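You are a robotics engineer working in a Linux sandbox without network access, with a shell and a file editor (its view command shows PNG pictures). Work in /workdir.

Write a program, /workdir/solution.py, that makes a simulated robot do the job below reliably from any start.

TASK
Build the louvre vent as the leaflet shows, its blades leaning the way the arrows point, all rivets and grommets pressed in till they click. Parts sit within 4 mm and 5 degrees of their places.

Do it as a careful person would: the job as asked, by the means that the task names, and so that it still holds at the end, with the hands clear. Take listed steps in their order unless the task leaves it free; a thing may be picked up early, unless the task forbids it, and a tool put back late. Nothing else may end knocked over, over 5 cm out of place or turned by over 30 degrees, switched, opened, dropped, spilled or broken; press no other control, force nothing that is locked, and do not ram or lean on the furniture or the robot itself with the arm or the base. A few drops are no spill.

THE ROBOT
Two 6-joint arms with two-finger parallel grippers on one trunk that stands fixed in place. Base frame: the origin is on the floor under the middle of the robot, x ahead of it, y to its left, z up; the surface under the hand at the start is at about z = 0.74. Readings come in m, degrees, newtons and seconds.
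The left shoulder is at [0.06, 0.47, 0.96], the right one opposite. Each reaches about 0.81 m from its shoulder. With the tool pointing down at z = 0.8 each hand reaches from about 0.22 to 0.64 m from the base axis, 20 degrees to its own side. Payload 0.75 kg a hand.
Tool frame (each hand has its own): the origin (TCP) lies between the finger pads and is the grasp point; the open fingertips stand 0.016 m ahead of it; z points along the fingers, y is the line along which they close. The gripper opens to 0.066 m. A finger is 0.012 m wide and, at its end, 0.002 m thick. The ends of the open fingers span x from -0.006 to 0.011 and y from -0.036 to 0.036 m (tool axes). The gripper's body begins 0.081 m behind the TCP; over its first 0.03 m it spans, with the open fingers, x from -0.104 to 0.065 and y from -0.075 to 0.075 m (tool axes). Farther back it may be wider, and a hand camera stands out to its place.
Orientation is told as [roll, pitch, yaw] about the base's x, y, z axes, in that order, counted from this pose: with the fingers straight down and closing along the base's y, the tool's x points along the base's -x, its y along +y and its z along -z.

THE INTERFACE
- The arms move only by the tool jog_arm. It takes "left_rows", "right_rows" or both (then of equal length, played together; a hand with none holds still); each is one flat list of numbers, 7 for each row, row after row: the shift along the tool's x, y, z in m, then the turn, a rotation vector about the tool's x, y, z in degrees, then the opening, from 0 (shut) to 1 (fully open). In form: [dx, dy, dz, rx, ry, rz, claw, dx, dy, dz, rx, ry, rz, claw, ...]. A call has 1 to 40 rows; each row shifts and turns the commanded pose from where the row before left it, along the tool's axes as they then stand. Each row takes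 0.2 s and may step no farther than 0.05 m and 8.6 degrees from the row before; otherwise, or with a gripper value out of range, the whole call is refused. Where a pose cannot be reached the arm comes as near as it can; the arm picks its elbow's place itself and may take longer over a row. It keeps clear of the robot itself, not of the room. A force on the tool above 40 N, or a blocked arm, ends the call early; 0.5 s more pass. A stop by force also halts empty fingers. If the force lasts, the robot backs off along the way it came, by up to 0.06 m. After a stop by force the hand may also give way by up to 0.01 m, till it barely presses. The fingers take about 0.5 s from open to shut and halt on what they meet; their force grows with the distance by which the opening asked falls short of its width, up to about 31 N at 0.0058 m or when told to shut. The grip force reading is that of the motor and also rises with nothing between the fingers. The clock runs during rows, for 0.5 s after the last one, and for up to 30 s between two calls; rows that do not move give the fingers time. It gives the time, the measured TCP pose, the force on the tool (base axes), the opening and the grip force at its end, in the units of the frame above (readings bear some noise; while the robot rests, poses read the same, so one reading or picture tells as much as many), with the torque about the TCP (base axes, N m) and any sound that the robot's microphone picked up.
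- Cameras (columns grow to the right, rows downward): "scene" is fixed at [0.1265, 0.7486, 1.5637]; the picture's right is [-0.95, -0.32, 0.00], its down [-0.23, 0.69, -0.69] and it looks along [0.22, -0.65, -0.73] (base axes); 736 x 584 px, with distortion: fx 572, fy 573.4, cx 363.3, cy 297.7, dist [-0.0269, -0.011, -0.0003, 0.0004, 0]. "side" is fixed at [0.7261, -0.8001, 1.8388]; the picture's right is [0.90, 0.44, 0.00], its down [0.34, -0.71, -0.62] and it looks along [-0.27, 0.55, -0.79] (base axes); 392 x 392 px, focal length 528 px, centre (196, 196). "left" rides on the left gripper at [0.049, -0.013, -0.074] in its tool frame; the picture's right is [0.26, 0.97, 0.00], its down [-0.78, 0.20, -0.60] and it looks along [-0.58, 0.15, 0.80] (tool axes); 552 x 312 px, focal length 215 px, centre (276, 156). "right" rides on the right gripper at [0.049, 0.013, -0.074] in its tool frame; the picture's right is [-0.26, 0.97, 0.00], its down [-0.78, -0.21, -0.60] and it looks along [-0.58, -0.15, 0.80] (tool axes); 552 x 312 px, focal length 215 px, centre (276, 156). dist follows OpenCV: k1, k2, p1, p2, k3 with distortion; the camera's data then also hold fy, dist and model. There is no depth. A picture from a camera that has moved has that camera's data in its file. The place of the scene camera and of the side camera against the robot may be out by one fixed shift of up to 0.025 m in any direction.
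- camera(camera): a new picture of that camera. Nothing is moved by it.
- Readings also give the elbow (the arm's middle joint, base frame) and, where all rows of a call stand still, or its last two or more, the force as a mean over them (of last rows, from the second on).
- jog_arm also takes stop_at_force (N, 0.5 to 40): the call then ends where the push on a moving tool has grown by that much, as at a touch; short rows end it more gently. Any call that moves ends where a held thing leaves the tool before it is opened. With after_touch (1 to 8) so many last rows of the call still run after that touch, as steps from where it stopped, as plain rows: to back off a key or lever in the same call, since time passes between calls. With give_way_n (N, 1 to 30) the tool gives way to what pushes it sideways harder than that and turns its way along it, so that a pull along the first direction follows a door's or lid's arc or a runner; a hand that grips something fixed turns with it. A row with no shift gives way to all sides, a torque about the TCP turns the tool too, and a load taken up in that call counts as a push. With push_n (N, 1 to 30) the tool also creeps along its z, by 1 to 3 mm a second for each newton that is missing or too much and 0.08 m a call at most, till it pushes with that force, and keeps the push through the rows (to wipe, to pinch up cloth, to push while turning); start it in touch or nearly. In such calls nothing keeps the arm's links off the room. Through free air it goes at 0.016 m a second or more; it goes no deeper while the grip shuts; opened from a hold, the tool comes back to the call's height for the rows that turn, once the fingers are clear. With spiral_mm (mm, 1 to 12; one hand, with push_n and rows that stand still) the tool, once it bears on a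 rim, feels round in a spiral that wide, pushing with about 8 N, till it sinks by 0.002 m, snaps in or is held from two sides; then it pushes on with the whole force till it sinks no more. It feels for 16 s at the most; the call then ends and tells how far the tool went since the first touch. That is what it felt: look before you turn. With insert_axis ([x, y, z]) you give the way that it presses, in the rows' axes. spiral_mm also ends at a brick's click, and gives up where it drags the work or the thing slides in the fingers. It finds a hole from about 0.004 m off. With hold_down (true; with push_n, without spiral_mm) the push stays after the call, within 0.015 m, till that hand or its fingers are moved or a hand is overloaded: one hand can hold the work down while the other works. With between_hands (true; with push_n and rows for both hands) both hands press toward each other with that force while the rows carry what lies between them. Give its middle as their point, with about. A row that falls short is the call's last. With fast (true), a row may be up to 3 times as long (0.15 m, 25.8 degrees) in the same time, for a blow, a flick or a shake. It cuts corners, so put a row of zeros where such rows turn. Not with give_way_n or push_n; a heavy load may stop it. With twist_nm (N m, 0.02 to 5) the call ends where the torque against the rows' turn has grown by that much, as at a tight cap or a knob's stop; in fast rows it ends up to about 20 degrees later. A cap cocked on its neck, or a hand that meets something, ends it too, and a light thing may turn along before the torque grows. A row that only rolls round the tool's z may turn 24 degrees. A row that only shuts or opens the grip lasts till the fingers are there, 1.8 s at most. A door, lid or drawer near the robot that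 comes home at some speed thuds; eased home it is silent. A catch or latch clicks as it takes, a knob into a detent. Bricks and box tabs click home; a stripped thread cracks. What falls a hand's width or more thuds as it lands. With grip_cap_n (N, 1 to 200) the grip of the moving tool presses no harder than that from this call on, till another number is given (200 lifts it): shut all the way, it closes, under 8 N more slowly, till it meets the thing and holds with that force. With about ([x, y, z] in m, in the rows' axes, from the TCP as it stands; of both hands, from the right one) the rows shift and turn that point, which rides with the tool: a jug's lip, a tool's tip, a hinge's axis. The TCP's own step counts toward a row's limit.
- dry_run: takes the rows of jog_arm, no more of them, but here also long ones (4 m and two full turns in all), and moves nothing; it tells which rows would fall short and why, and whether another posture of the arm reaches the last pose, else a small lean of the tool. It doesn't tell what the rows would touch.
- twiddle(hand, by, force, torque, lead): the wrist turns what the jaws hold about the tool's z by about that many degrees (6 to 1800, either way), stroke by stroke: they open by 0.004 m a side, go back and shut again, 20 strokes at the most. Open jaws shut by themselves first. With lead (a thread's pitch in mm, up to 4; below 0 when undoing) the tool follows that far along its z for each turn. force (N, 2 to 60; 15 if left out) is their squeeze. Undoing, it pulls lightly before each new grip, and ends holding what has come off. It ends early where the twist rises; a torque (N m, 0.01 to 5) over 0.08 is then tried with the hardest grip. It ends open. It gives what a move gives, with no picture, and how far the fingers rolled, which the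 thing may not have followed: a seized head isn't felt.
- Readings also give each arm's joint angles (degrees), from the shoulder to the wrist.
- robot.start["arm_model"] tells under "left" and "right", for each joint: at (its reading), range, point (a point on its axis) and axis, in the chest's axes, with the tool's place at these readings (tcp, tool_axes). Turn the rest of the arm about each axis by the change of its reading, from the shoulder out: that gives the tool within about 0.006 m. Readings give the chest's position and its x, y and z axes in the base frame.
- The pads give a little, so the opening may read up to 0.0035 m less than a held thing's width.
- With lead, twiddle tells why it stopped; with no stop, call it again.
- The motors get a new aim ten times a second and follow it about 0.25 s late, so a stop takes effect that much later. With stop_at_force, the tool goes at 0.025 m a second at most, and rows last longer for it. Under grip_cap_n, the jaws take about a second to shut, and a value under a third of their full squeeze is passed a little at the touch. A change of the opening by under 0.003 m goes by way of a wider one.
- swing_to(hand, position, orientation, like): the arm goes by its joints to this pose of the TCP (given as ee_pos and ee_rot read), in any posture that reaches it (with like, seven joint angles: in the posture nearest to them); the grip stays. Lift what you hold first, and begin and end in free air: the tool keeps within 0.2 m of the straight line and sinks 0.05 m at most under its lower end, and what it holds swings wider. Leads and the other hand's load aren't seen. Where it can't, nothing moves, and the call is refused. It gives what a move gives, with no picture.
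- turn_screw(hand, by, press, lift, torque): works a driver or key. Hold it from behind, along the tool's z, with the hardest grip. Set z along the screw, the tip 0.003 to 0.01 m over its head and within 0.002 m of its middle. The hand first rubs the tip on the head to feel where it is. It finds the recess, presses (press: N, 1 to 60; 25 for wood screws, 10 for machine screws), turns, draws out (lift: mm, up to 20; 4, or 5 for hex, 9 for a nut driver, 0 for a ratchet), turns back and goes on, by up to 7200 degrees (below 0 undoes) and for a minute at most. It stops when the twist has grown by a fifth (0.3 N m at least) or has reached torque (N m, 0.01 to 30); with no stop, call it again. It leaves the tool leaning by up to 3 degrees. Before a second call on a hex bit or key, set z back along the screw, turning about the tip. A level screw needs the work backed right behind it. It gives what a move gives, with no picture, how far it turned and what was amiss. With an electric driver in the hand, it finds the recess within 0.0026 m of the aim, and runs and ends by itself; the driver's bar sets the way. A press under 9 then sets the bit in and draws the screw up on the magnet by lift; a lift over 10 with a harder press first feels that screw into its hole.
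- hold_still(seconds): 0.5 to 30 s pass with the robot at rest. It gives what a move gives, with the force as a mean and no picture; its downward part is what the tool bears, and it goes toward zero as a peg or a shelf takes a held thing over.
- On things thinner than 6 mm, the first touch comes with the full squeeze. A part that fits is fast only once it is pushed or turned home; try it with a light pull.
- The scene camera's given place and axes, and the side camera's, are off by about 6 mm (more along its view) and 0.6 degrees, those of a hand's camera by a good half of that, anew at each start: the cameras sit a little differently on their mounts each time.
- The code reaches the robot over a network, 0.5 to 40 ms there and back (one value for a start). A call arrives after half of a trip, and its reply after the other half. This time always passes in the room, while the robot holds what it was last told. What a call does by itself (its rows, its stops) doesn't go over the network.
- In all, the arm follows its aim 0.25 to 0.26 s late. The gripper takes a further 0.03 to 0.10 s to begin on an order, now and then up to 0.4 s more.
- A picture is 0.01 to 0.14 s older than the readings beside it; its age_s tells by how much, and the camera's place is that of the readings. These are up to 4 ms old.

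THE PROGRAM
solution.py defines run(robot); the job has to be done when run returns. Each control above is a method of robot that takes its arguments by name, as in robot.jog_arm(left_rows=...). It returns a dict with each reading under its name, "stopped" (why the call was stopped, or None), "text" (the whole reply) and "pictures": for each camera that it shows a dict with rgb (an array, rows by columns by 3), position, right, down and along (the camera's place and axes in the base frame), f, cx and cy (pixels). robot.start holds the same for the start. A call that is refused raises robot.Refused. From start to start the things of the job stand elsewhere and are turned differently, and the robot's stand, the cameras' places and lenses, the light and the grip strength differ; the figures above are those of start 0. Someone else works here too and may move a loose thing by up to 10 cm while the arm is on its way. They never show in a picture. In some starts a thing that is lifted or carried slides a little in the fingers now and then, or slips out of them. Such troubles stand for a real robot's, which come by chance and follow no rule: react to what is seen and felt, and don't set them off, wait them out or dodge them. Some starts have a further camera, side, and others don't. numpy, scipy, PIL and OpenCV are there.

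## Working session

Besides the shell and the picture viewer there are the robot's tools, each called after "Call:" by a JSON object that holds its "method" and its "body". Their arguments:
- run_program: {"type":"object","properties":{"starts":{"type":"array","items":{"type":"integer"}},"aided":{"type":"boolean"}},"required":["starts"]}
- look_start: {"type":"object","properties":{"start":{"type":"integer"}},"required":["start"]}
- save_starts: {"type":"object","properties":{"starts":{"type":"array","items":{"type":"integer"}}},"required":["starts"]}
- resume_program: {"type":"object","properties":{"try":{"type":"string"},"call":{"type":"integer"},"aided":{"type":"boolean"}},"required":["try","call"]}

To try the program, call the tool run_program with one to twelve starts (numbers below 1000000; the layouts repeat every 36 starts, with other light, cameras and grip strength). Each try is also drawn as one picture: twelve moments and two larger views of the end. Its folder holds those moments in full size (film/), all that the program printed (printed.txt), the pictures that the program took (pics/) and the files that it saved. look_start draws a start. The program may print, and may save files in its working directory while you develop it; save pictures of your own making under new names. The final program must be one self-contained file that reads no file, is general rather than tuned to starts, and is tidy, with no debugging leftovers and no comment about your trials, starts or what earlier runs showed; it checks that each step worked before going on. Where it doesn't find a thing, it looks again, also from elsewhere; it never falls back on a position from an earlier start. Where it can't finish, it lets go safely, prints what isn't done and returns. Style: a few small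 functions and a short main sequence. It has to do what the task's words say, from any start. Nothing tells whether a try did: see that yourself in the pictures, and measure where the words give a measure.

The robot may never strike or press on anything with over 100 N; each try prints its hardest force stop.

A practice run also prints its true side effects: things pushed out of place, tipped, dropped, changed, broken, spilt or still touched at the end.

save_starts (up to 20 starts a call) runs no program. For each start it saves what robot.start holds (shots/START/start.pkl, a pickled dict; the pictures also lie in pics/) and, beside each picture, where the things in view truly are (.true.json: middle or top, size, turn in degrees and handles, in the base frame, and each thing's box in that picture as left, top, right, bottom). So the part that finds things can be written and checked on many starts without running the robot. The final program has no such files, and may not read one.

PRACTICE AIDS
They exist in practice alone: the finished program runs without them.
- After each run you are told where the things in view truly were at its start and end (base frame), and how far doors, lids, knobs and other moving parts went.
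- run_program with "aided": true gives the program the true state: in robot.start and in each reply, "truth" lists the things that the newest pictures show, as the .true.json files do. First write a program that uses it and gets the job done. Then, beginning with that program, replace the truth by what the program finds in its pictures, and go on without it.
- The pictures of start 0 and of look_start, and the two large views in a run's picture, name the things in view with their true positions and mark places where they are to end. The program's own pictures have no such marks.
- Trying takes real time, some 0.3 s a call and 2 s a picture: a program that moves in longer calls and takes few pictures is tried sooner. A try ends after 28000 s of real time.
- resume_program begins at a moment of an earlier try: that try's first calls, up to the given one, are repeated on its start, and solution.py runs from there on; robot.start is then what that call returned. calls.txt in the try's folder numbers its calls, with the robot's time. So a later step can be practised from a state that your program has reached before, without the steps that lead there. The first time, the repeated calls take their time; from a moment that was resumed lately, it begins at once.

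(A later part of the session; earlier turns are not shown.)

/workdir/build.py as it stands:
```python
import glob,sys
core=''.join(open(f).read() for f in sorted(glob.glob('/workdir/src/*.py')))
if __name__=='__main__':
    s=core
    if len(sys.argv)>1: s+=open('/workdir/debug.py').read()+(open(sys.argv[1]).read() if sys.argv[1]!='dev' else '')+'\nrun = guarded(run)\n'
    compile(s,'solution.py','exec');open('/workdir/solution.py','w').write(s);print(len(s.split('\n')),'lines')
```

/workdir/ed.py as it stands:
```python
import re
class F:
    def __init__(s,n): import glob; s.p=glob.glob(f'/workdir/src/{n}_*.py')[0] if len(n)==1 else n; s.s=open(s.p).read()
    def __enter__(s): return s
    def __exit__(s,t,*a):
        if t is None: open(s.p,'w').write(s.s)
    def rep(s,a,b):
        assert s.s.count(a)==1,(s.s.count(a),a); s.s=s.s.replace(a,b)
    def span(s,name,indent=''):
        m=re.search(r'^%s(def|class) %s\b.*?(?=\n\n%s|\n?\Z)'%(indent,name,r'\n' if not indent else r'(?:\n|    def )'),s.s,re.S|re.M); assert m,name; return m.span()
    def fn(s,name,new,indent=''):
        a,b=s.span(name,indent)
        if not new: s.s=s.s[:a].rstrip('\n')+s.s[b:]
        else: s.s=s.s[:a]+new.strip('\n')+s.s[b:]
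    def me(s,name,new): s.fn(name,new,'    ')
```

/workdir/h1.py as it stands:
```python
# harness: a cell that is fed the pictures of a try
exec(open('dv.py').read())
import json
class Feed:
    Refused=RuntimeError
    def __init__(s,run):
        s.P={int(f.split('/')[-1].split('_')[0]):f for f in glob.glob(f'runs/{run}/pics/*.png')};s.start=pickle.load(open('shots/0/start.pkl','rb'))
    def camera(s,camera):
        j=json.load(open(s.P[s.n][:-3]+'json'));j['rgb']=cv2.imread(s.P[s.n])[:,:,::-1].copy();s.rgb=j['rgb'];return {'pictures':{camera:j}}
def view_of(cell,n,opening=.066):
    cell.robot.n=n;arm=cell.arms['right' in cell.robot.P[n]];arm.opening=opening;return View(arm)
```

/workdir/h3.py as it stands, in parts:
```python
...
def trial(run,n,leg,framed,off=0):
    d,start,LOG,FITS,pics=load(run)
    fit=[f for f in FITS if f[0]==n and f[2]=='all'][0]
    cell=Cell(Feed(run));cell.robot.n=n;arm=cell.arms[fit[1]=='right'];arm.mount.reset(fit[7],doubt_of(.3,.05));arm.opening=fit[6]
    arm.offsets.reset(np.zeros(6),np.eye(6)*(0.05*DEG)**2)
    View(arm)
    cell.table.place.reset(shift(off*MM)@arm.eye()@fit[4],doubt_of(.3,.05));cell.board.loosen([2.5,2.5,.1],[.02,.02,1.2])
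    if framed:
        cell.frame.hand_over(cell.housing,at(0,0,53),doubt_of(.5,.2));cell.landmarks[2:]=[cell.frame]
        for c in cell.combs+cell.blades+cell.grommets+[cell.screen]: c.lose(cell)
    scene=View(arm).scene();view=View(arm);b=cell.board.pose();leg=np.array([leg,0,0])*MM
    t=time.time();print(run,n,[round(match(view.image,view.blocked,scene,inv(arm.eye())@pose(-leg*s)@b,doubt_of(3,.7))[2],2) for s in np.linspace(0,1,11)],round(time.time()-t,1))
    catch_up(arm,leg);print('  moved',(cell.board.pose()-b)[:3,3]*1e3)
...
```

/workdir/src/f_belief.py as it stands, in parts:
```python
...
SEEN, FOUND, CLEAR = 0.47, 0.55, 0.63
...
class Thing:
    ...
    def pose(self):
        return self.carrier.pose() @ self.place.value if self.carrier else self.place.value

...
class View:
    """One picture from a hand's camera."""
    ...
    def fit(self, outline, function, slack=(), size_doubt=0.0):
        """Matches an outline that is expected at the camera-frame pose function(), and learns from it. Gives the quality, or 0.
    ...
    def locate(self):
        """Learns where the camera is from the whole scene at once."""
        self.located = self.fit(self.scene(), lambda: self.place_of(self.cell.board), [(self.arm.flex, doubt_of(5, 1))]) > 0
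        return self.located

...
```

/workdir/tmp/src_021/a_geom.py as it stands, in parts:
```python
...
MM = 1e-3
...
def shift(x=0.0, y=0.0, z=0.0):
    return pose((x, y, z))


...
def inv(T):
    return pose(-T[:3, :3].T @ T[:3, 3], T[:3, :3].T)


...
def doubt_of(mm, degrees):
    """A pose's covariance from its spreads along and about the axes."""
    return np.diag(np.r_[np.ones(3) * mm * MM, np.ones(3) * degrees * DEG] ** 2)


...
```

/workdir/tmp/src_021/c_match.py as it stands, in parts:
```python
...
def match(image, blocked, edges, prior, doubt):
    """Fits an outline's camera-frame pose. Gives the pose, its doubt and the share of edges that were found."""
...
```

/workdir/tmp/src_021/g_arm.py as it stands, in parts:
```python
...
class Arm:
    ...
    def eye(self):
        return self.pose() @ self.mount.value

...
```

```bash
cd /workdir; export OMP_NUM_THREADS=1; sed -i "s/cell.robot.n=n;arm/cell.robot.n=n;cell.robot.P[n]=pics[n];arm/; s/round(match(view.image,view.blocked,scene,inv(arm.eye())@pose(-leg\*s)@b,doubt_of(3,.7))\[2\],2)/round(float(match(view.image,view.blocked,scene,inv(arm.eye())@pose(-leg*s)@b,doubt_of(3,.7))[2]),2)/" h3.py; python3 h3.py
```

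```text
021_start199 348 [0.51, 0.51, 0.55, 0.67, 0.66, 0.67, 0.67, 0.57, 0.57, 0.57, 0.55] 1.0
  moved [-29.56  -2.52  -0.17]
021_start198 46 [0.67, 0.67, 0.67, 0.67, 0.67, 0.49, 0.49, 0.49, 0.49, 0.49, 0.43] 1.0
  moved [-0.05  1.34  0.04]
021_start198 46 [0.48, 0.49, 0.67, 0.67, 0.67, 0.67, 0.67, 0.67, 0.67, 0.67, 0.5] 0.9
  moved [21.45  1.82  0.1 ]
021_start198 49 [0.71, 0.71, 0.71, 0.71, 0.71, 0.53, 0.53, 0.53, 0.53, 0.53, 0.53] 0.9
  moved [ 0.41 -0.47  0.01]
021_start198 49 [0.49, 0.49, 0.72, 0.71, 0.71, 0.72, 0.71, 0.71, 0.71, 0.71, 0.71] 0.8
  moved [16.85 -0.56 -0.93]
021_start198 436 [0.67, 0.67, 0.67, 0.67, 0.67, 0.6, 0.5, 0.5, 0.53, 0.52, 0.52] 1.0
  moved [-1.31  0.78  0.04]
021_start198 436 [0.46, 0.46, 0.45, 0.67, 0.67, 0.67, 0.67, 0.67, 0.67, 0.67, 0.67] 1.2
  moved [-23.01   0.97   0.04]
021_start198 439 [0.68, 0.68, 0.68, 0.68, 0.68, 0.68, 0.68, 0.66, 0.5, 0.51, 0.5] 0.9
  moved [-0.24  0.86  0.06]
021_start198 439 [0.66, 0.68, 0.67, 0.68, 0.69, 0.68, 0.68, 0.69, 0.68, 0.69, 0.69] 1.1
  moved [-8.97  1.15  0.79]
021_start193 46 [0.7, 0.7, 0.7, 0.7, 0.52, 0.52, 0.52, 0.52, 0.52, 0.52, 0.46] 1.1
  moved [ 0.73  1.01 -0.  ]
021_start193 46 [0.49, 0.49, 0.69, 0.69, 0.69, 0.69, 0.69, 0.69, 0.69, 0.69, 0.53] 1.0
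  moved [25.61  1.14  0.22]
021_start193 49 [0.7, 0.7, 0.7, 0.7, 0.7, 0.5, 0.5, 0.5, 0.5, 0.5, 0.5] 1.0
  moved [ 0.26 -0.96 -0.03]
021_start193 49 [0.5, 0.49, 0.7, 0.7, 0.7, 0.7, 0.7, 0.7, 0.7, 0.7, 0.7] 0.8
  moved [18.94 -1.11 -0.03]
021_start193 311 [0.66, 0.66, 0.66, 0.66, 0.62, 0.48, 0.49, 0.53, 0.53, 0.53, 0.52] 1.1
  moved [-0.84 -0.28  0.04]
021_start193 311 [0.47, 0.47, 0.53, 0.66, 0.66, 0.66, 0.66, 0.66, 0.66, 0.65, 0.65] 1.2
  moved [-24.52  -0.28  -0.02]
021_start193 314 [0.68, 0.68, 0.68, 0.68, 0.68, 0.68, 0.68, 0.53, 0.55, 0.55, 0.55] 1.0
  moved [-2.2   0.6   0.02]
021_start193 314 [0.46, 0.46, 0.68, 0.68, 0.68, 0.68, 0.68, 0.68, 0.68, 0.68, 0.68] 1.0
  moved [-21.51   0.53  -0.01]
021_start200 50 [0.7, 0.7, 0.7, 0.7, 0.53, 0.53, 0.54, 0.53, 0.5, 0.5, 0.49] 1.0
  moved [-0.41  1.67 -0.07]
021_start200 50 [0.51, 0.51, 0.7, 0.71, 0.7, 0.7, 0.7, 0.7, 0.7, 0.7, 0.53] 1.0
  moved [19.71  2.27  0.49]
021_start200 53 [0.71, 0.71, 0.71, 0.71, 0.71, 0.55, 0.5, 0.5, 0.5, 0.51, 0.5] 1.1
  moved [ 0.05 -1.61 -0.06]
021_start200 53 [0.51, 0.51, 0.71, 0.71, 0.71, 0.71, 0.71, 0.71, 0.71, 0.71, 0.71] 0.9
  moved [17.36 -1.87 -0.21]
021_start200 319 [0.68, 0.68, 0.68, 0.68, 0.67, 0.6, 0.51, 0.53, 0.52, 0.54, 0.52] 1.1
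  moved [-2.38 -0.32 -0.16]
021_start200 319 [0.49, 0.49, 0.49, 0.68, 0.67, 0.68, 0.67, 0.68, 0.67, 0.68, 0.68] 1.2
  moved [-28.61  -0.08   0.4 ]
021_start200 322 [0.68, 0.68, 0.68, 0.68, 0.68, 0.68, 0.68, 0.52, 0.53, 0.52, 0.53] 0.9
  moved [-2.11  0.27  0.15]
021_start200 322 [0.47, 0.47, 0.68, 0.68, 0.68, 0.68, 0.68, 0.68, 0.68, 0.68, 0.68] 1.1
  moved [-20.51   0.28   0.36]
021_start203 45 [0.7, 0.7, 0.7, 0.7, 0.53, 0.53, 0.53, 0.5, 0.5, 0.5, 0.5] 1.2
  moved [3.22 1.97 0.11]
021_start203 45 [0.47, 0.48, 0.55, 0.54, 0.54, 0.69, 0.69, 0.69, 0.69, 0.69, 0.56] 1.0
  moved [42.44  2.22 -0.01]
021_start203 48 [0.72, 0.72, 0.72, 0.72, 0.72, 0.51, 0.51, 0.51, 0.46, 0.45, 0.45] 1.1
  moved [ 2.58 -0.18  0.05]
021_start203 48 [0.44, 0.44, 0.48, 0.48, 0.71, 0.72, 0.72, 0.72, 0.72, 0.72, 0.56] 0.9
  moved [36.84 -0.09 -0.09]
021_start203 316 [0.7, 0.7, 0.7, 0.7, 0.48, 0.51, 0.51, 0.52, 0.46, 0.45, 0.49] 1.0
  moved [-1.18  0.57  0.02]
021_start203 316 [0.43, 0.44, 0.47, 0.47, 0.7, 0.7, 0.7, 0.7, 0.7, 0.6, 0.48] 1.2
  moved [-37.35   0.85  -0.13]
021_start203 319 [0.68, 0.68, 0.68, 0.68, 0.61, 0.61, 0.54, 0.54, 0.53, 0.53, 0.53] 1.1
  moved [-1.54 -1.51 -0.07]
021_start203 319 [0.49, 0.49, 0.49, 0.68, 0.68, 0.68, 0.68, 0.68, 0.68, 0.68, 0.68] 1.3
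  moved [-27.2   -1.55   0.14]
```

```bash
cd /workdir; export OMP_NUM_THREADS=1; python3 - <<'E'
from ed import F
with F('j') as f:
    f.fn('catch_up','''
def catch_up(arm, leg):
    """Looks how far the board has come along a leg, as the fingers may have slid on the rail."""
    board, view = arm.cell.board, View(arm)
    scene, places = view.scene(), [inv(arm.eye()) @ pose(-leg * share) @ board.pose() for share in np.linspace(0, 1, 7)]
    T, _, quality = max((match(view.image, view.blocked, scene, T, doubt_of(3, 0.7)) for T in places), key=lambda fit: fit[2])
    slid = (arm.eye() @ T - board.pose())[0, 3]
    if quality > FOUND and abs(slid) > 5 * MM:
        board.place.value = inv(board.carrier.pose()) @ shift(slid) @ board.pose()
    view.locate()
''')
E
python3 build.py dev; sed -i 's/t=time.time();print(run,n,.*/print(run,n,"slip",round(off,1),end="")/' h3.py; python3 h3.py
```

```text
1753 lines
021_start199 348 slip 0  moved [-29.01  -2.16  -0.09]
021_start198 46 slip 0  moved [-0.05  1.34  0.04]
021_start198 46 slip -21.2  moved [21.05  1.31  0.03]
021_start198 49 slip 0  moved [ 0.41 -0.47  0.01]
021_start198 49 slip -18.2  moved [18.72 -0.46  0.03]
021_start198 436 slip 0  moved [-1.31  0.78  0.04]
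021_start198 436 slip 21.2  moved [-23.36   0.82   0.04]
021_start198 439 slip 0  moved [-0.24  0.86  0.06]
021_start198 439 slip 14.6  moved [-15.37   0.85  -0.01]
021_start193 46 slip 0  moved [ 0.73  1.01 -0.  ]
021_start193 46 slip -22.6  moved [23.56  0.99  0.01]
021_start193 49 slip 0  moved [ 0.26 -0.96 -0.03]
021_start193 49 slip -18.6  moved [18.84 -0.96 -0.03]
021_start193 311 slip 0  moved [-0.84 -0.28  0.04]
021_start193 311 slip 22.7  moved [-24.04  -0.25   0.02]
021_start193 314 slip 0  moved [-2.2   0.6   0.02]
021_start193 314 slip 16.6  moved [-19.83   0.54   0.01]
021_start200 50 slip 0  moved [-0.41  1.67 -0.07]
021_start200 50 slip -22.6  moved [21.58  1.71 -0.03]
021_start200 53 slip 0  moved [ 0.05 -1.61 -0.06]
021_start200 53 slip -17.8  moved [17.75 -1.6  -0.07]
021_start200 319 slip 0  moved [-2.38 -0.32 -0.16]
021_start200 319 slip 22.9  moved [-26.86  -0.22  -0.02]
021_start200 322 slip 0  moved [-2.11  0.27  0.15]
021_start200 322 slip 18.1  moved [-21.19   0.19   0.06]
021_start203 45 slip 0  moved [3.22 1.97 0.11]
021_start203 45 slip -35.9  moved [41.03  1.91  0.07]
021_start203 48 slip 0  moved [ 2.58 -0.18  0.05]
021_start203 48 slip -30.1  moved [34.45 -0.13  0.02]
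021_start203 316 slip 0  moved [-1.18  0.57  0.02]
021_start203 316 slip 38.3  moved [-40.72   0.53   0.04]
021_start203 319 slip 0  moved [-1.54 -1.51 -0.07]
021_start203 319 slip 22.6  moved [-25.06  -1.45  -0.05]
```

```bash
cd /workdir; export OMP_NUM_THREADS=1; grep -n "thing is self.cell.board" -A2 src/g_arm.py; grep -n "look(board\|look(.*board" src/*.py; python3 build.py dev; timeout 400 python3 fake.py 0 2>&1 | tail -5; rm -rf tmp/src_022; cp -r src tmp/src_022
```

```text
169:        if thing is self.cell.board and self.view.located:
170-            return self.view.located
171-        return thing and self.view.sees(thing, (self.flex, doubt_of(3, 0.5)), (thing.place, doubt_of(1.5, 0.5)))
1753 lines
0 sim 1214 calls 642 pics 277 nearest hands 27@517 cpu 22 l28/45/-96 l28/59/-88 r28/59/88 l28/44/-96 l28/44/-96 l28/44/-96 l28/43/-96 l28/44/-96 l28/45/-96 r28/44/86
```

Call:
{"method": "run_program", "body": {"starts": [205,206,207,208,209,210,211,212,213,214,215,216]}}

```text
start 205: the program ran to its end; ended at 1624 s after 1026 calls; force stops 0; side effects: none; picture: runs/022_start205/film.png
truly, at the start (base frame, m): insect screen middle [0.567, -0.315, 0.761], turned -90.0 degrees; slotted blade comb middle [0.37, -0.03, 0.775], turned 0.0 degrees; slotted blade comb middle [0.315, -0.03, 0.775], turned 0.0 degrees; louvre blade middle [0.305, -0.315, 0.775], turned -90.0 degrees; louvre blade middle [0.336, -0.315, 0.775], turned -90.0 degrees; louvre blade middle [0.367, -0.315, 0.775], turned -90.0 degrees; louvre blade middle [0.398, -0.315, 0.775], turned -90.0 degrees; louvre blade middle [0.429, -0.315, 0.775], turned -90.0 degrees; louvre blade middle [0.46, -0.315, 0.775], turned -90.0 degrees; face frame middle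 [0.563, 0.337, 0.768], turned -93.0 degrees; push rivet middle [0.439, 0.197, 0.763], turned -40.0 degrees; rubber grommet middle [0.32, 0.325, 0.768], turned -90.0 degrees; push rivet middle [0.268, 0.296, 0.751], turned 0.0 degrees; rubber grommet middle [0.32, 0.27, 0.768], turned -90.0 degrees; push rivet middle [0.352, 0.418, 0.751], turned 90.0 degrees; rubber grommet middle [0.32, 0.215, 0.768], turned -90.0 degrees
truly, at the end (base frame, m): insect screen middle [0.53, -0.03, 0.771], turned -89.0 degrees; slotted blade comb middle [0.533, -0.115, 0.789], turned -89.0 degrees; slotted blade comb middle [0.529, 0.056, 0.789], turned -89.0 degrees; louvre blade middle [0.54, -0.031, 0.804], turned -89.0 degrees; louvre blade middle [0.564, -0.03, 0.804], turned -89.0 degrees; louvre blade middle [0.588, -0.029, 0.804], turned -89.0 degrees; louvre blade middle [0.468, -0.033, 0.804], turned -89.0 degrees; louvre blade middle [0.492, -0.03, 0.804], turned -89.0 degrees; louvre blade middle [0.516, -0.032, 0.804], turned -89.0 degrees; face frame middle [0.53, -0.029, 0.823], turned -88.0 degrees; push rivet middle [0.435, 0.03, 0.816], turned -118.0 degrees; rubber grommet middle [0.473, 0.091, 0.764], turned -58.0 degrees; rubber grommet middle [0.583, 0.094, 0.764], turned -58.0 degrees; push rivet middle [0.623, 0.035, 0.816], turned 78.0 degrees; rubber grommet middle [0.479, -0.153, 0.764], turned -148.0 degrees; push rivet middle [0.438, -0.094, 0.816], turned -123.0 degrees
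the grommet is not where it was; that was attempt 1
calls 1026 pics 340 sim 1624.5 cpu 157

start 206: the program ran to its end; ended at 1576 s after 1038 calls; force stops 0; side effects: none; picture: runs/022_start206/film.png
truly, at the start (base frame, m): insect screen middle [0.667, -0.315, 0.761], turned -90.0 degrees; slotted blade comb middle [0.47, -0.03, 0.775], turned 0.0 degrees; slotted blade comb middle [0.415, -0.03, 0.775], turned 0.0 degrees; louvre blade middle [0.405, -0.315, 0.775], turned -90.0 degrees; louvre blade middle [0.436, -0.315, 0.775], turned -90.0 degrees; louvre blade middle [0.467, -0.315, 0.775], turned -90.0 degrees; louvre blade middle [0.498, -0.315, 0.775], turned -90.0 degrees; louvre blade middle [0.529, -0.315, 0.775], turned -90.0 degrees; louvre blade middle [0.56, -0.315, 0.775], turned -90.0 degrees; face frame middle [0.64, 0.273, 0.77], turned 11.0 degrees; push rivet middle [0.459, 0.467, 0.748], turned -142.0 degrees; rubber grommet middle [0.42, 0.325, 0.768], turned -90.0 degrees; push rivet middle [0.375, 0.035, 0.751], turned -131.0 degrees; rubber grommet middle [0.42, 0.27, 0.768], turned -90.0 degrees; push rivet middle [0.497, 0.407, 0.751], turned -120.0 degrees; rubber grommet middle [0.42, 0.215, 0.768], turned -90.0 degrees
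truly, at the end (base frame, m): insect screen middle [0.625, -0.024, 0.771], turned -90.0 degrees; slotted blade comb middle [0.625, -0.111, 0.789], turned -89.0 degrees; slotted blade comb middle [0.623, 0.061, 0.789], turned -89.0 degrees; louvre blade middle [0.633, -0.026, 0.804], turned -89.0 degrees; louvre blade middle [0.657, -0.025, 0.804], turned -89.0 degrees; louvre blade middle [0.681, -0.026, 0.804], turned -89.0 degrees; louvre blade middle [0.561, -0.027, 0.804], turned -89.0 degrees; louvre blade middle [0.585, -0.025, 0.804], turned -89.0 degrees; louvre blade middle [0.609, -0.027, 0.804], turned -89.0 degrees; face frame middle [0.624, -0.024, 0.823], turned -89.0 degrees; push rivet middle [0.718, 0.038, 0.816], turned -42.0 degrees; rubber grommet middle [0.569, 0.096, 0.764], turned -45.0 degrees; push rivet middle [0.532, -0.088, 0.816], turned -88.0 degrees; rubber grommet middle [0.679, 0.097, 0.764], turned -60.0 degrees; push rivet middle [0.53, 0.036, 0.816], turned 121.0 degrees; rubber grommet middle [0.571, -0.148, 0.764], turned -43.0 degrees
the rivet is not where it was; that was attempt 1
calls 1038 pics 360 sim 1576.3 cpu 125

start 207: the program ran to its end; ended at 1451 s after 981 calls; force stops 0; side effects: none; picture: runs/022_start207/film.png
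truly, at the start (base frame, m): insect screen middle [0.567, -0.315, 0.761], turned -90.0 degrees; slotted blade comb middle [0.37, -0.03, 0.775], turned 0.0 degrees; slotted blade comb middle [0.315, -0.03, 0.775], turned 0.0 degrees; louvre blade middle [0.305, -0.315, 0.775], turned -90.0 degrees; louvre blade middle [0.336, -0.315, 0.775], turned -90.0 degrees; louvre blade middle [0.367, -0.315, 0.775], turned -90.0 degrees; louvre blade middle [0.398, -0.315, 0.775], turned -90.0 degrees; louvre blade middle [0.429, -0.315, 0.775], turned -90.0 degrees; louvre blade middle [0.46, -0.315, 0.775], turned -90.0 degrees; face frame middle [0.524, 0.297, 0.77], turned -160.0 degrees; push rivet middle [0.29, 0.38, 0.751], turned -9.0 degrees; rubber grommet middle [0.32, 0.325, 0.768], turned -90.0 degrees; push rivet middle [0.346, 0.36, 0.763], turned -5.0 degrees; rubber grommet middle [0.32, 0.27, 0.768], turned -90.0 degrees; push rivet middle [0.276, 0.148, 0.751], turned -67.0 degrees; rubber grommet middle [0.32, 0.215, 0.768], turned -90.0 degrees
truly, at the end (base frame, m): insect screen middle [0.529, -0.027, 0.771], turned -89.0 degrees; slotted blade comb middle [0.529, -0.113, 0.789], turned -89.0 degrees; slotted blade comb middle [0.527, 0.059, 0.789], turned -89.0 degrees; louvre blade middle [0.537, -0.026, 0.804], turned -89.0 degrees; louvre blade middle [0.561, -0.026, 0.804], turned -89.0 degrees; louvre blade middle [0.585, -0.026, 0.804], turned -89.0 degrees; louvre blade middle [0.465, -0.027, 0.804], turned -89.0 degrees; louvre blade middle [0.489, -0.026, 0.804], turned -89.0 degrees; louvre blade middle [0.513, -0.029, 0.804], turned -89.0 degrees; face frame middle [0.527, -0.028, 0.823], turned -89.0 degrees; push rivet middle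 [0.621, 0.036, 0.816], turned 110.0 degrees; rubber grommet middle [0.471, 0.094, 0.764], turned -74.0 degrees; push rivet middle [0.623, -0.088, 0.816], turned -19.0 degrees; rubber grommet middle [0.581, 0.095, 0.764], turned -44.0 degrees; push rivet middle [0.433, 0.034, 0.816], turned -23.0 degrees; rubber grommet middle [0.475, -0.15, 0.764], turned -74.0 degrees
calls 981 pics 323 sim 1450.7 cpu 86

start 208: the program ran to its end; ended at 1318 s after 880 calls; force stops 0; side effects: none; picture: runs/022_start208/film.png
truly, at the start (base frame, m): insect screen middle [0.567, -0.315, 0.761], turned -90.0 degrees; slotted blade comb middle [0.37, -0.03, 0.775], turned 0.0 degrees; slotted blade comb middle [0.315, -0.03, 0.775], turned 0.0 degrees; louvre blade middle [0.305, -0.315, 0.775], turned -90.0 degrees; louvre blade middle [0.336, -0.315, 0.775], turned -90.0 degrees; louvre blade middle [0.367, -0.315, 0.775], turned -90.0 degrees; louvre blade middle [0.398, -0.315, 0.775], turned -90.0 degrees; louvre blade middle [0.429, -0.315, 0.775], turned -90.0 degrees; louvre blade middle [0.46, -0.315, 0.775], turned -90.0 degrees; face frame middle [0.534, 0.271, 0.77], turned 95.0 degrees; push rivet middle [0.31, 0.086, 0.763], turned 97.0 degrees; rubber grommet middle [0.32, 0.325, 0.768], turned -90.0 degrees; push rivet middle [0.61, 0.136, 0.763], turned 123.0 degrees; rubber grommet middle [0.32, 0.27, 0.768], turned -90.0 degrees; push rivet middle [0.448, 0.134, 0.763], turned 41.0 degrees; rubber grommet middle [0.32, 0.215, 0.768], turned -90.0 degrees
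truly, at the end (base frame, m): insect screen middle [0.528, -0.032, 0.771], turned -90.0 degrees; slotted blade comb middle [0.528, -0.116, 0.789], turned -90.0 degrees; slotted blade comb middle [0.527, 0.055, 0.789], turned -90.0 degrees; louvre blade middle [0.536, -0.031, 0.804], turned -90.0 degrees; louvre blade middle [0.56, -0.032, 0.804], turned -90.0 degrees; louvre blade middle [0.584, -0.031, 0.804], turned -90.0 degrees; louvre blade middle [0.464, -0.032, 0.804], turned -90.0 degrees; louvre blade middle [0.488, -0.032, 0.804], turned -90.0 degrees; louvre blade middle [0.512, -0.032, 0.804], turned -90.0 degrees; face frame middle [0.527, -0.033, 0.823], turned -90.0 degrees; push rivet middle [0.434, -0.094, 0.816], turned 61.0 degrees; rubber grommet middle [0.471, 0.09, 0.764], turned -59.0 degrees; push rivet middle [0.622, -0.093, 0.816], turned 110.0 degrees; rubber grommet middle [0.581, 0.091, 0.764], turned -60.0 degrees; push rivet middle [0.621, 0.031, 0.816], turned -3.0 degrees; rubber grommet middle [0.473, -0.154, 0.764], turned -60.0 degrees
calls 880 pics 312 sim 1317.9 cpu 82

start 209: the program ran to its end; ended at 1348 s after 916 calls; force stops 0; side effects: none; picture: runs/022_start209/film.png
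truly, at the start (base frame, m): insect screen middle [0.617, -0.315, 0.761], turned -90.0 degrees; slotted blade comb middle [0.42, -0.03, 0.775], turned 0.0 degrees; slotted blade comb middle [0.365, -0.03, 0.775], turned 0.0 degrees; louvre blade middle [0.355, -0.315, 0.775], turned -90.0 degrees; louvre blade middle [0.386, -0.315, 0.775], turned -90.0 degrees; louvre blade middle [0.417, -0.315, 0.775], turned -90.0 degrees; louvre blade middle [0.448, -0.315, 0.775], turned -90.0 degrees; louvre blade middle [0.479, -0.315, 0.775], turned -90.0 degrees; louvre blade middle [0.51, -0.315, 0.775], turned -90.0 degrees; face frame middle [0.57, 0.315, 0.77], turned -173.0 degrees; push rivet middle [0.331, 0.197, 0.763], turned -143.0 degrees; rubber grommet middle [0.37, 0.325, 0.768], turned -90.0 degrees; push rivet middle [0.332, 0.257, 0.763], turned 46.0 degrees; rubber grommet middle [0.37, 0.27, 0.768], turned -90.0 degrees; push rivet middle [0.448, 0.113, 0.763], turned 5.0 degrees; rubber grommet middle [0.37, 0.215, 0.768], turned -90.0 degrees
truly, at the end (base frame, m): insect screen middle [0.572, -0.03, 0.771], turned -89.0 degrees; slotted blade comb middle [0.573, -0.116, 0.789], turned -89.0 degrees; slotted blade comb middle [0.57, 0.055, 0.789], turned -89.0 degrees; louvre blade middle [0.58, -0.03, 0.804], turned -89.0 degrees; louvre blade middle [0.604, -0.03, 0.804], turned -89.0 degrees; louvre blade middle [0.628, -0.029, 0.804], turned -89.0 degrees; louvre blade middle [0.508, -0.031, 0.804], turned -89.0 degrees; louvre blade middle [0.532, -0.031, 0.804], turned -89.0 degrees; louvre blade middle [0.556, -0.031, 0.804], turned -89.0 degrees; face frame middle [0.572, -0.029, 0.823], turned -89.0 degrees; push rivet middle [0.48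, -0.093, 0.816], turned 173.0 degrees; rubber grommet middle [0.515, 0.091, 0.764], turned -58.0 degrees; push rivet middle [0.668, -0.09, 0.816], turned -6.0 degrees; rubber grommet middle [0.625, 0.094, 0.764], turned -58.0 degrees; push rivet middle [0.477, 0.031, 0.816], turned 52.0 degrees; push rivet middle [0.665, 0.034, 0.816], turned 10.0 degrees
the left arm lost its hold; that was attempt 1
calls 916 pics 325 sim 1347.7 cpu 88

start 210: the program ran to its end; ended at 1438 s after 961 calls; force stops 0; side effects: none; picture: runs/022_start210/film.png
truly, at the start (base frame, m): insect screen middle [0.567, -0.315, 0.761], turned -90.0 degrees; slotted blade comb middle [0.37, -0.03, 0.775], turned 0.0 degrees; slotted blade comb middle [0.315, -0.03, 0.775], turned 0.0 degrees; louvre blade middle [0.305, -0.315, 0.775], turned -90.0 degrees; louvre blade middle [0.336, -0.315, 0.775], turned -90.0 degrees; louvre blade middle [0.367, -0.315, 0.775], turned -90.0 degrees; louvre blade middle [0.398, -0.315, 0.775], turned -90.0 degrees; louvre blade middle [0.429, -0.315, 0.775], turned -90.0 degrees; louvre blade middle [0.46, -0.315, 0.775], turned -90.0 degrees; face frame middle [0.53, 0.295, 0.77], turned 101.0 degrees; push rivet middle [0.313, 0.416, 0.747], turned 18.0 degrees; rubber grommet middle [0.32, 0.325, 0.768], turned -90.0 degrees; push rivet middle [0.363, 0.103, 0.763], turned -39.0 degrees; rubber grommet middle [0.32, 0.27, 0.768], turned -90.0 degrees; push rivet middle [0.273, 0.321, 0.751], turned 2.0 degrees; rubber grommet middle [0.32, 0.215, 0.768], turned -90.0 degrees
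truly, at the end (base frame, m): insect screen middle [0.521, -0.028, 0.771], turned -90.0 degrees; slotted blade comb middle [0.521, -0.112, 0.789], turned -90.0 degrees; slotted blade comb middle [0.522, 0.059, 0.789], turned -90.0 degrees; louvre blade middle [0.53, -0.027, 0.804], turned -90.0 degrees; louvre blade middle [0.554, -0.029, 0.804], turned -90.0 degrees; louvre blade middle [0.578, -0.027, 0.804], turned -90.0 degrees; louvre blade middle [0.458, -0.028, 0.804], turned -90.0 degrees; louvre blade middle [0.482, -0.026, 0.804], turned -90.0 degrees; louvre blade middle [0.506, -0.029, 0.804], turned -90.0 degrees; face frame middle [0.522, -0.027, 0.823], turned -90.0 degrees; push rivet middle [0.429, 0.035, 0.816], turned -21.0 degrees; rubber grommet middle [0.468, 0.095, 0.764], turned -46.0 degrees; push rivet middle [0.428, -0.089, 0.816], turned -114.0 degrees; rubber grommet middle [0.578, 0.094, 0.764], turned -46.0 degrees; push rivet middle [0.617, 0.034, 0.816], turned -87.0 degrees; rubber grommet middle [0.467, -0.149, 0.764], turned 69.0 degrees
the grommet is not where it was; that was attempt 1
the left arm lost its hold; that was attempt 1
calls 961 pics 330 sim 1437.9 cpu 94

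start 211: the program ran to its end; ended at 1406 s after 905 calls; force stops 0; side effects: none; picture: runs/022_start211/film.png
truly, at the start (base frame, m): insect screen middle [0.567, -0.315, 0.761], turned -90.0 degrees; slotted blade comb middle [0.37, -0.03, 0.775], turned 0.0 degrees; slotted blade comb middle [0.315, -0.03, 0.775], turned 0.0 degrees; louvre blade middle [0.305, -0.315, 0.775], turned -90.0 degrees; louvre blade middle [0.336, -0.315, 0.775], turned -90.0 degrees; louvre blade middle [0.367, -0.315, 0.775], turned -90.0 degrees; louvre blade middle [0.398, -0.315, 0.775], turned -90.0 degrees; louvre blade middle [0.429, -0.315, 0.775], turned -90.0 degrees; louvre blade middle [0.46, -0.315, 0.775], turned -90.0 degrees; face frame middle [0.535, 0.255, 0.77], turned -90.0 degrees; push rivet middle [0.312, 0.42, 0.751], turned 107.0 degrees; rubber grommet middle [0.32, 0.325, 0.768], turned -90.0 degrees; push rivet middle [0.32, 0.084, 0.763], turned 58.0 degrees; rubber grommet middle [0.32, 0.27, 0.768], turned -90.0 degrees; push rivet middle [0.284, 0.305, 0.763], turned -27.0 degrees; rubber grommet middle [0.32, 0.215, 0.768], turned -90.0 degrees
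truly, at the end (base frame, m): insect screen middle [0.527, -0.03, 0.771], turned -88.0 degrees; slotted blade comb middle [0.53, -0.115, 0.789], turned -88.0 degrees; slotted blade comb middle [0.525, 0.056, 0.789], turned -88.0 degrees; louvre blade middle [0.536, -0.029, 0.804], turned -88.0 degrees; louvre blade middle [0.56, -0.028, 0.804], turned -88.0 degrees; louvre blade middle [0.584, -0.028, 0.804], turned -88.0 degrees; louvre blade middle [0.464, -0.033, 0.804], turned -88.0 degrees; louvre blade middle [0.488, -0.031, 0.804], turned -88.0 degrees; louvre blade middle [0.512, -0.032, 0.804], turned -88.0 degrees; face frame middle [0.527, -0.031, 0.823], turned -88.0 degrees; push rivet middle [0.623, -0.089, 0.816], turned 78.0 degrees; rubber grommet middle [0.469, 0.09, 0.764], turned -58.0 degrees; push rivet middle [0.435, -0.095, 0.816], turned 15.0 degrees; rubber grommet middle [0.579, 0.094, 0.764], turned -43.0 degrees; push rivet middle [0.619, 0.035, 0.816], turned -18.0 degrees; rubber grommet middle [0.476, -0.154, 0.764], turned -58.0 degrees
the right arm lost its hold; that was attempt 1
calls 905 pics 313 sim 1405.8 cpu 94

start 212: the program ran to its end; ended at 1557 s after 1146 calls; force stops 0; side effects: none; picture: runs/022_start212/film.png
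truly, at the start (base frame, m): insect screen middle [0.617, -0.365, 0.761], turned -90.0 degrees; slotted blade comb middle [0.42, -0.08, 0.775], turned 0.0 degrees; slotted blade comb middle [0.365, -0.08, 0.775], turned 0.0 degrees; louvre blade middle [0.355, -0.365, 0.775], turned -90.0 degrees; louvre blade middle [0.386, -0.365, 0.775], turned -90.0 degrees; louvre blade middle [0.417, -0.365, 0.775], turned -90.0 degrees; louvre blade middle [0.448, -0.365, 0.775], turned -90.0 degrees; louvre blade middle [0.479, -0.365, 0.775], turned -90.0 degrees; louvre blade middle [0.51, -0.365, 0.775], turned -90.0 degrees; face frame middle [0.585, 0.205, 0.77], turned -90.0 degrees; push rivet middle [0.63, 0.084, 0.763], turned 38.0 degrees; rubber grommet middle [0.37, 0.275, 0.768], turned -90.0 degrees; push rivet middle [0.454, 0.361, 0.751], turned 160.0 degrees; rubber grommet middle [0.37, 0.22, 0.768], turned -90.0 degrees; push rivet middle [0.533, 0.327, 0.751], turned 100.0 degrees; rubber grommet middle [0.37, 0.165, 0.768], turned -90.0 degrees
truly, at the end (base frame, m): insect screen middle [0.58, -0.088, 0.771], turned -90.0 degrees; slotted blade comb middle [0.579, -0.175, 0.789], turned -90.0 degrees; slotted blade comb middle [0.578, -0.003, 0.789], turned -90.0 degrees; louvre blade middle [0.587, -0.09, 0.804], turned -90.0 degrees; louvre blade middle [0.611, -0.089, 0.804], turned -90.0 degrees; louvre blade middle [0.635, -0.09, 0.804], turned -90.0 degrees; louvre blade middle [0.515, -0.089, 0.804], turned -90.0 degrees; louvre blade middle [0.539, -0.09, 0.804], turned -90.0 degrees; louvre blade middle [0.563, -0.09, 0.804], turned -90.0 degrees; face frame middle [0.578, -0.088, 0.823], turned -90.0 degrees; push rivet middle [0.486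, -0.151, 0.816], turned -11.0 degrees; rubber grommet middle [0.524, 0.033, 0.764], turned -45.0 degrees; push rivet middle [0.485, -0.027, 0.816], turned 145.0 degrees; rubber grommet middle [0.634, 0.033, 0.764], turned -31.0 degrees; push rivet middle [0.674, -0.15, 0.816], turned 37.0 degrees; push rivet middle [0.673, -0.026, 0.816], turned -11.0 degrees
calls 1146 pics 407 sim 1557.3 cpu 112

start 213: the program ran to its end; ended at 1408 s after 950 calls; force stops 0; side effects: none; picture: runs/022_start213/film.png
truly, at the start (base frame, m): insect screen middle [0.617, -0.265, 0.761], turned -90.0 degrees; slotted blade comb middle [0.42, 0.02, 0.775], turned 0.0 degrees; slotted blade comb middle [0.365, 0.02, 0.775], turned 0.0 degrees; louvre blade middle [0.355, -0.265, 0.775], turned -90.0 degrees; louvre blade middle [0.386, -0.265, 0.775], turned -90.0 degrees; louvre blade middle [0.417, -0.265, 0.775], turned -90.0 degrees; louvre blade middle [0.448, -0.265, 0.775], turned -90.0 degrees; louvre blade middle [0.479, -0.265, 0.775], turned -90.0 degrees; louvre blade middle [0.51, -0.265, 0.775], turned -90.0 degrees; face frame middle [0.598, 0.3, 0.77], turned -177.0 degrees; push rivet middle [0.357, 0.457, 0.751], turned 33.0 degrees; rubber grommet middle [0.37, 0.375, 0.768], turned -90.0 degrees; push rivet middle [0.387, 0.166, 0.763], turned 159.0 degrees; rubber grommet middle [0.37, 0.32, 0.768], turned -90.0 degrees; push rivet middle [0.418, 0.413, 0.763], turned -160.0 degrees; rubber grommet middle [0.37, 0.265, 0.768], turned -90.0 degrees
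truly, at the end (base frame, m): insect screen middle [0.573, 0.019, 0.771], turned -89.0 degrees; slotted blade comb middle [0.574, -0.067, 0.789], turned -89.0 degrees; slotted blade comb middle [0.572, 0.105, 0.789], turned -89.0 degrees; louvre blade middle [0.581, 0.02, 0.804], turned -89.0 degrees; louvre blade middle [0.606, 0.018, 0.804], turned -89.0 degrees; louvre blade middle [0.63, 0.019, 0.804], turned -89.0 degrees; louvre blade middle [0.51, 0.017, 0.804], turned -89.0 degrees; louvre blade middle [0.534, 0.018, 0.804], turned -89.0 degrees; louvre blade middle [0.558, 0.018, 0.804], turned -89.0 degrees; face frame middle [0.573, 0.02, 0.823], turned -89.0 degrees; push rivet middle [0.48, -0.044, 0.816], turned 94.0 degrees; rubber grommet middle [0.517, 0.141, 0.764], turned -39.0 degrees; push rivet middle [0.479, 0.08, 0.816], turned -118.0 degrees; rubber grommet middle [0.627, 0.142, 0.764], turned -35.0 degrees; push rivet middle [0.667, 0.082, 0.816], turned -120.0 degrees; rubber grommet middle [0.52, -0.103, 0.764], turned -43.0 degrees
calls 950 pics 313 sim 1407.7 cpu 83

start 214: the program ran to its end; ended at 1906 s after 1274 calls; force stops 0; side effects: none; picture: runs/022_start214/film.png
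truly, at the start (base frame, m): insect screen middle [0.567, -0.415, 0.761], turned -90.0 degrees; slotted blade comb middle [0.37, -0.13, 0.775], turned 0.0 degrees; slotted blade comb middle [0.315, -0.13, 0.775], turned 0.0 degrees; louvre blade middle [0.305, -0.415, 0.775], turned -90.0 degrees; louvre blade middle [0.336, -0.415, 0.775], turned -90.0 degrees; louvre blade middle [0.367, -0.415, 0.775], turned -90.0 degrees; louvre blade middle [0.398, -0.415, 0.775], turned -90.0 degrees; louvre blade middle [0.429, -0.415, 0.775], turned -90.0 degrees; louvre blade middle [0.46, -0.415, 0.775], turned -90.0 degrees; face frame middle [0.536, 0.167, 0.77], turned -93.0 degrees; push rivet middle [0.302, 0.343, 0.747], turned 180.0 degrees; rubber grommet middle [0.32, 0.225, 0.768], turned -90.0 degrees; push rivet middle [0.417, 0.305, 0.751], turned -63.0 degrees; rubber grommet middle [0.32, 0.17, 0.768], turned -90.0 degrees; push rivet middle [0.319, 0.004, 0.763], turned 54.0 degrees; rubber grommet middle [0.32, 0.115, 0.768], turned -90.0 degrees
truly, at the end (base frame, m): insect screen middle [0.523, -0.132, 0.771], turned -90.0 degrees; slotted blade comb middle [0.521, -0.218, 0.789], turned -90.0 degrees; slotted blade comb middle [0.521, -0.046, 0.789], turned -90.0 degrees; louvre blade middle [0.53, -0.132, 0.804], turned -90.0 degrees; louvre blade middle [0.554, -0.132, 0.804], turned -90.0 degrees; louvre blade middle [0.578, -0.131, 0.804], turned -90.0 degrees; louvre blade middle [0.458, -0.131, 0.804], turned -90.0 degrees; louvre blade middle [0.482, -0.132, 0.804], turned -90.0 degrees; louvre blade middle [0.506, -0.132, 0.804], turned -90.0 degrees; face frame middle [0.521, -0.132, 0.823], turned -90.0 degrees; push rivet middle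 [0.427, -0.07, 0.816], turned 156.0 degrees; rubber grommet middle [0.466, -0.01, 0.764], turned -75.0 degrees; push rivet middle [0.615, -0.194, 0.816], turned -136.0 degrees; rubber grommet middle [0.576, -0.01, 0.764], turned -72.0 degrees; push rivet middle [0.615, -0.07, 0.816], turned 54.0 degrees; rubber grommet middle [0.466, -0.254, 0.764], turned -91.0 degrees
the grommet does not click; that was attempt 1
the grommet is not seen over its place; that was attempt 2
the grommet does not click; that was attempt 3
calls 1274 pics 445 sim 1906.5 cpu 178

start 215: the program ran to its end; ended at 1461 s after 1039 calls; force stops 0; side effects: none; picture: runs/022_start215/film.png
truly, at the start (base frame, m): insect screen middle [0.567, -0.265, 0.761], turned -90.0 degrees; slotted blade comb middle [0.37, 0.02, 0.775], turned 0.0 degrees; slotted blade comb middle [0.315, 0.02, 0.775], turned 0.0 degrees; louvre blade middle [0.305, -0.265, 0.775], turned -90.0 degrees; louvre blade middle [0.336, -0.265, 0.775], turned -90.0 degrees; louvre blade middle [0.367, -0.265, 0.775], turned -90.0 degrees; louvre blade middle [0.398, -0.265, 0.775], turned -90.0 degrees; louvre blade middle [0.429, -0.265, 0.775], turned -90.0 degrees; louvre blade middle [0.46, -0.265, 0.775], turned -90.0 degrees; face frame middle [0.548, 0.311, 0.77], turned -89.0 degrees; push rivet middle [0.281, 0.154, 0.763], turned -10.0 degrees; rubber grommet middle [0.32, 0.375, 0.768], turned -90.0 degrees; push rivet middle [0.378, 0.449, 0.751], turned 127.0 degrees; rubber grommet middle [0.32, 0.32, 0.768], turned -90.0 degrees; push rivet middle [0.273, 0.026, 0.751], turned -114.0 degrees; rubber grommet middle [0.32, 0.265, 0.768], turned -90.0 degrees
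truly, at the end (base frame, m): insect screen middle [0.528, 0.024, 0.771], turned -88.0 degrees; slotted blade comb middle [0.53, -0.061, 0.789], turned -88.0 degrees; slotted blade comb middle [0.524, 0.109, 0.789], turned -88.0 degrees; louvre blade middle [0.536, 0.024, 0.804], turned -88.0 degrees; louvre blade middle [0.56, 0.025, 0.804], turned -88.0 degrees; louvre blade middle [0.584, 0.026, 0.804], turned -88.0 degrees; louvre blade middle [0.464, 0.022, 0.804], turned -88.0 degrees; louvre blade middle [0.488, 0.023, 0.804], turned -88.0 degrees; louvre blade middle [0.512, 0.023, 0.804], turned -88.0 degrees; face frame middle [0.527, 0.022, 0.823], turned -88.0 degrees; push rivet middle [0.435, -0.042, 0.816], turned -9.0 degrees; rubber grommet middle [0.468, 0.143, 0.764], turned -58.0 degrees; push rivet middle [0.619, 0.088, 0.816], turned 63.0 degrees; rubber grommet middle [0.578, 0.147, 0.764], turned -73.0 degrees; push rivet middle [0.623, -0.036, 0.816], turned -34.0 degrees; rubber grommet middle [0.476, -0.101, 0.764], turned -44.0 degrees
calls 1039 pics 348 sim 1461.0 cpu 88

start 216: the program ran to its end; ended at 1598 s after 994 calls; force stops 0; side effects: none; picture: runs/022_start216/film.png
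truly, at the start (base frame, m): insect screen middle [0.567, -0.265, 0.761], turned -90.0 degrees; slotted blade comb middle [0.37, 0.02, 0.775], turned 0.0 degrees; slotted blade comb middle [0.315, 0.02, 0.775], turned 0.0 degrees; louvre blade middle [0.305, -0.265, 0.775], turned -90.0 degrees; louvre blade middle [0.336, -0.265, 0.775], turned -90.0 degrees; louvre blade middle [0.367, -0.265, 0.775], turned -90.0 degrees; louvre blade middle [0.398, -0.265, 0.775], turned -90.0 degrees; louvre blade middle [0.429, -0.265, 0.775], turned -90.0 degrees; louvre blade middle [0.46, -0.265, 0.775], turned -90.0 degrees; face frame middle [0.527, 0.386, 0.77], turned -109.0 degrees; push rivet middle [0.272, 0.297, 0.751], turned 102.0 degrees; rubber grommet middle [0.32, 0.375, 0.768], turned -90.0 degrees; push rivet middle [0.406, 0.191, 0.763], turned 177.0 degrees; rubber grommet middle [0.32, 0.32, 0.768], turned -90.0 degrees; push rivet middle [0.537, 0.219, 0.763], turned -71.0 degrees; rubber grommet middle [0.32, 0.265, 0.768], turned -90.0 degrees
truly, at the end (base frame, m): insect screen middle [0.527, 0.022, 0.771], turned -91.0 degrees; slotted blade comb middle [0.527, -0.063, 0.789], turned -91.0 degrees; slotted blade comb middle [0.529, 0.109, 0.789], turned -91.0 degrees; louvre blade middle [0.537, 0.022, 0.804], turned -91.0 degrees; louvre blade middle [0.561, 0.023, 0.804], turned -91.0 degrees; louvre blade middle [0.585, 0.022, 0.804], turned -91.0 degrees; louvre blade middle [0.465, 0.025, 0.804], turned -91.0 degrees; louvre blade middle [0.489, 0.024, 0.804], turned -91.0 degrees; louvre blade middle [0.513, 0.023, 0.804], turned -91.0 degrees; face frame middle [0.528, 0.024, 0.823], turned -91.0 degrees; push rivet middle [0.623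, 0.084, 0.816], turned 122.0 degrees; rubber grommet middle [0.475, 0.145, 0.764], turned 151.0 degrees; push rivet middle [0.622, -0.04, 0.816], turned 8.0 degrees; rubber grommet middle [0.585, 0.144, 0.764], turned -75.0 degrees; push rivet middle [0.434, -0.038, 0.816], turned -116.0 degrees; rubber grommet middle [0.472, -0.099, 0.764], turned -30.0 degrees
the rivet does not click; that was attempt 1
the rivet is not where it was; that was attempt 2
calls 994 pics 332 sim 1598.1 cpu 113
```

```bash
cd /workdir; show(){ n=$(grep -n "TROUBLE" runs/022_start$1/log.txt | sed -n "${2}p" | cut -d: -f1); sed -n "$((n-$3)),$((n+$4))p" runs/022_start$1/log.txt | grep -v -e "^    best" -e "odds" -e "pic .* \(all\|housing\|frame\|comb\) q0.[67]" | sed 's/  */ /g; s/\[ /[/g' | cut -c1-150; echo ------; }; show 216 1 32 22; show 216 2 8 24; 
```

```text
 at 3 lag 0.9 [-0.9 0.7 -0.9 -0. 0.2 0. ] F [1. -0. 1.]
 pic 288 r comb q0.56 [-0.3 0.3 0.1 -0. 0. -0. ]
 pic 288 r housing q0.50/0.50 [0.1 -0.1 0. -0. -0. 0. ]
 sitlag 1.5
sits -> [call 768 t1160] True frame [-1. -0.4 0.7 -0.2 0.2 0.3]
next_move -> [call 768 t1160] rivet left cost 6.2 lean 50>50 from [-150.5 189.8 13.9] to [93.7 -61.7 12. ] final True
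 pic 289 l rivet q0.65 [-0. -0. 0.1 -0.3 0. 0. ]
 pic 290 l rivet q0.73 [0.1 -0. -0.1 -0.2 0.1 -0. ]
take_hold -> [call 778 t1180] True rivet opening 13.2 err [0.4 0.5 -0.6 -0.1 0.1 -0.1] q [68.5 37.4 108. -49.5 69.3 145.5]
 pic 291 l rivet q0.65 [-0. 0.1 0.2 -0.2 0.1 -0. ]
cramped -> [call 782 t1191] False [0.7 0.4 -0.6 -0.1 -0.2 -0.1]
 pic 292 l rivet q0.61/0.60 [0. 0.1 -0.1 -0.8 0.3 -0. ]
 lined [call 788 t1198] [-0. -0.2 -0.4 -0.3 0.1 0.2] aside [0. 0.] waist -46
 at 8 lag 4.8 [1.1 -1.3 4.6 -0.8 -0.4 -0. ] F [-1. 1. 2.]
 pic 293 l rivet q0.58/0.59 [0. 0.2 -0.1 0.4 -0.3 -0. ]
 at 8 lag 0.7 [-0.8 -0.2 -0.2 -1. 0.3 0.5] F [3. -2. 4.]
 at 5 lag 0.9 [-0.9 -0.8 0.6 -0.2 0.1 -0.1] F [-4. 3. 2.]
 pic 294 l rivet q0.50/0.56 [0.1 0.2 -0.3 0.9 -0.7 -0. ]
 nosnap lag 0.7
thumb [call 800 t1211] 
TROUBLE [call 808 t1222] put the rivet does not click
PRINT the rivet does not click; that was attempt 1
recover [call 808 t1222] 
seek [call 812 t1229] rivet
 strays pic 296 [[94, -64, 73]] TRUE []
identify [call 814 t1232] [93.8 -63.6 72.9]
 strays pic 297 [[93, -62, 73]] TRUE []
------
 pic 298 l rivet q0.58 [0.5 -0.2 -0.6 -1.8 -0. -0.7]
identify -> [call 820 t1264] True
seek -> [call 820 t1264] [[92.0, -57.0, 75.0, -0.4, 93]]
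next_move -> [call 820 t1264] rivet right cost 16.4 lean 52>60 from [91.6 -56.7 74.6] to [93.7 -61.7 12. ] final True
 pic 299 r rivet q0.37/0.39 [0. 0. 0. 0. 0. 0.]
take_hold -> [call 823 t1289] False rivet opening 25.0 err [25.8 -2. -51.2 -0.2 0.1 -0.1] q [25.6 53. 54.7 52.8 62.3 84.2]
TROUBLE [call 823 t1289] pick the rivet is not where it was
PRINT the rivet is not where it was; that was attempt 2
recover [call 823 t1289] 
seek [call 828 t1307] rivet
 strays pic 301 [[94, -63, 73]] TRUE []
identify [call 830 t1310] [93.8 -63.4 73. ]
 strays pic 302 [[93, -61, 73]] TRUE []
------
```

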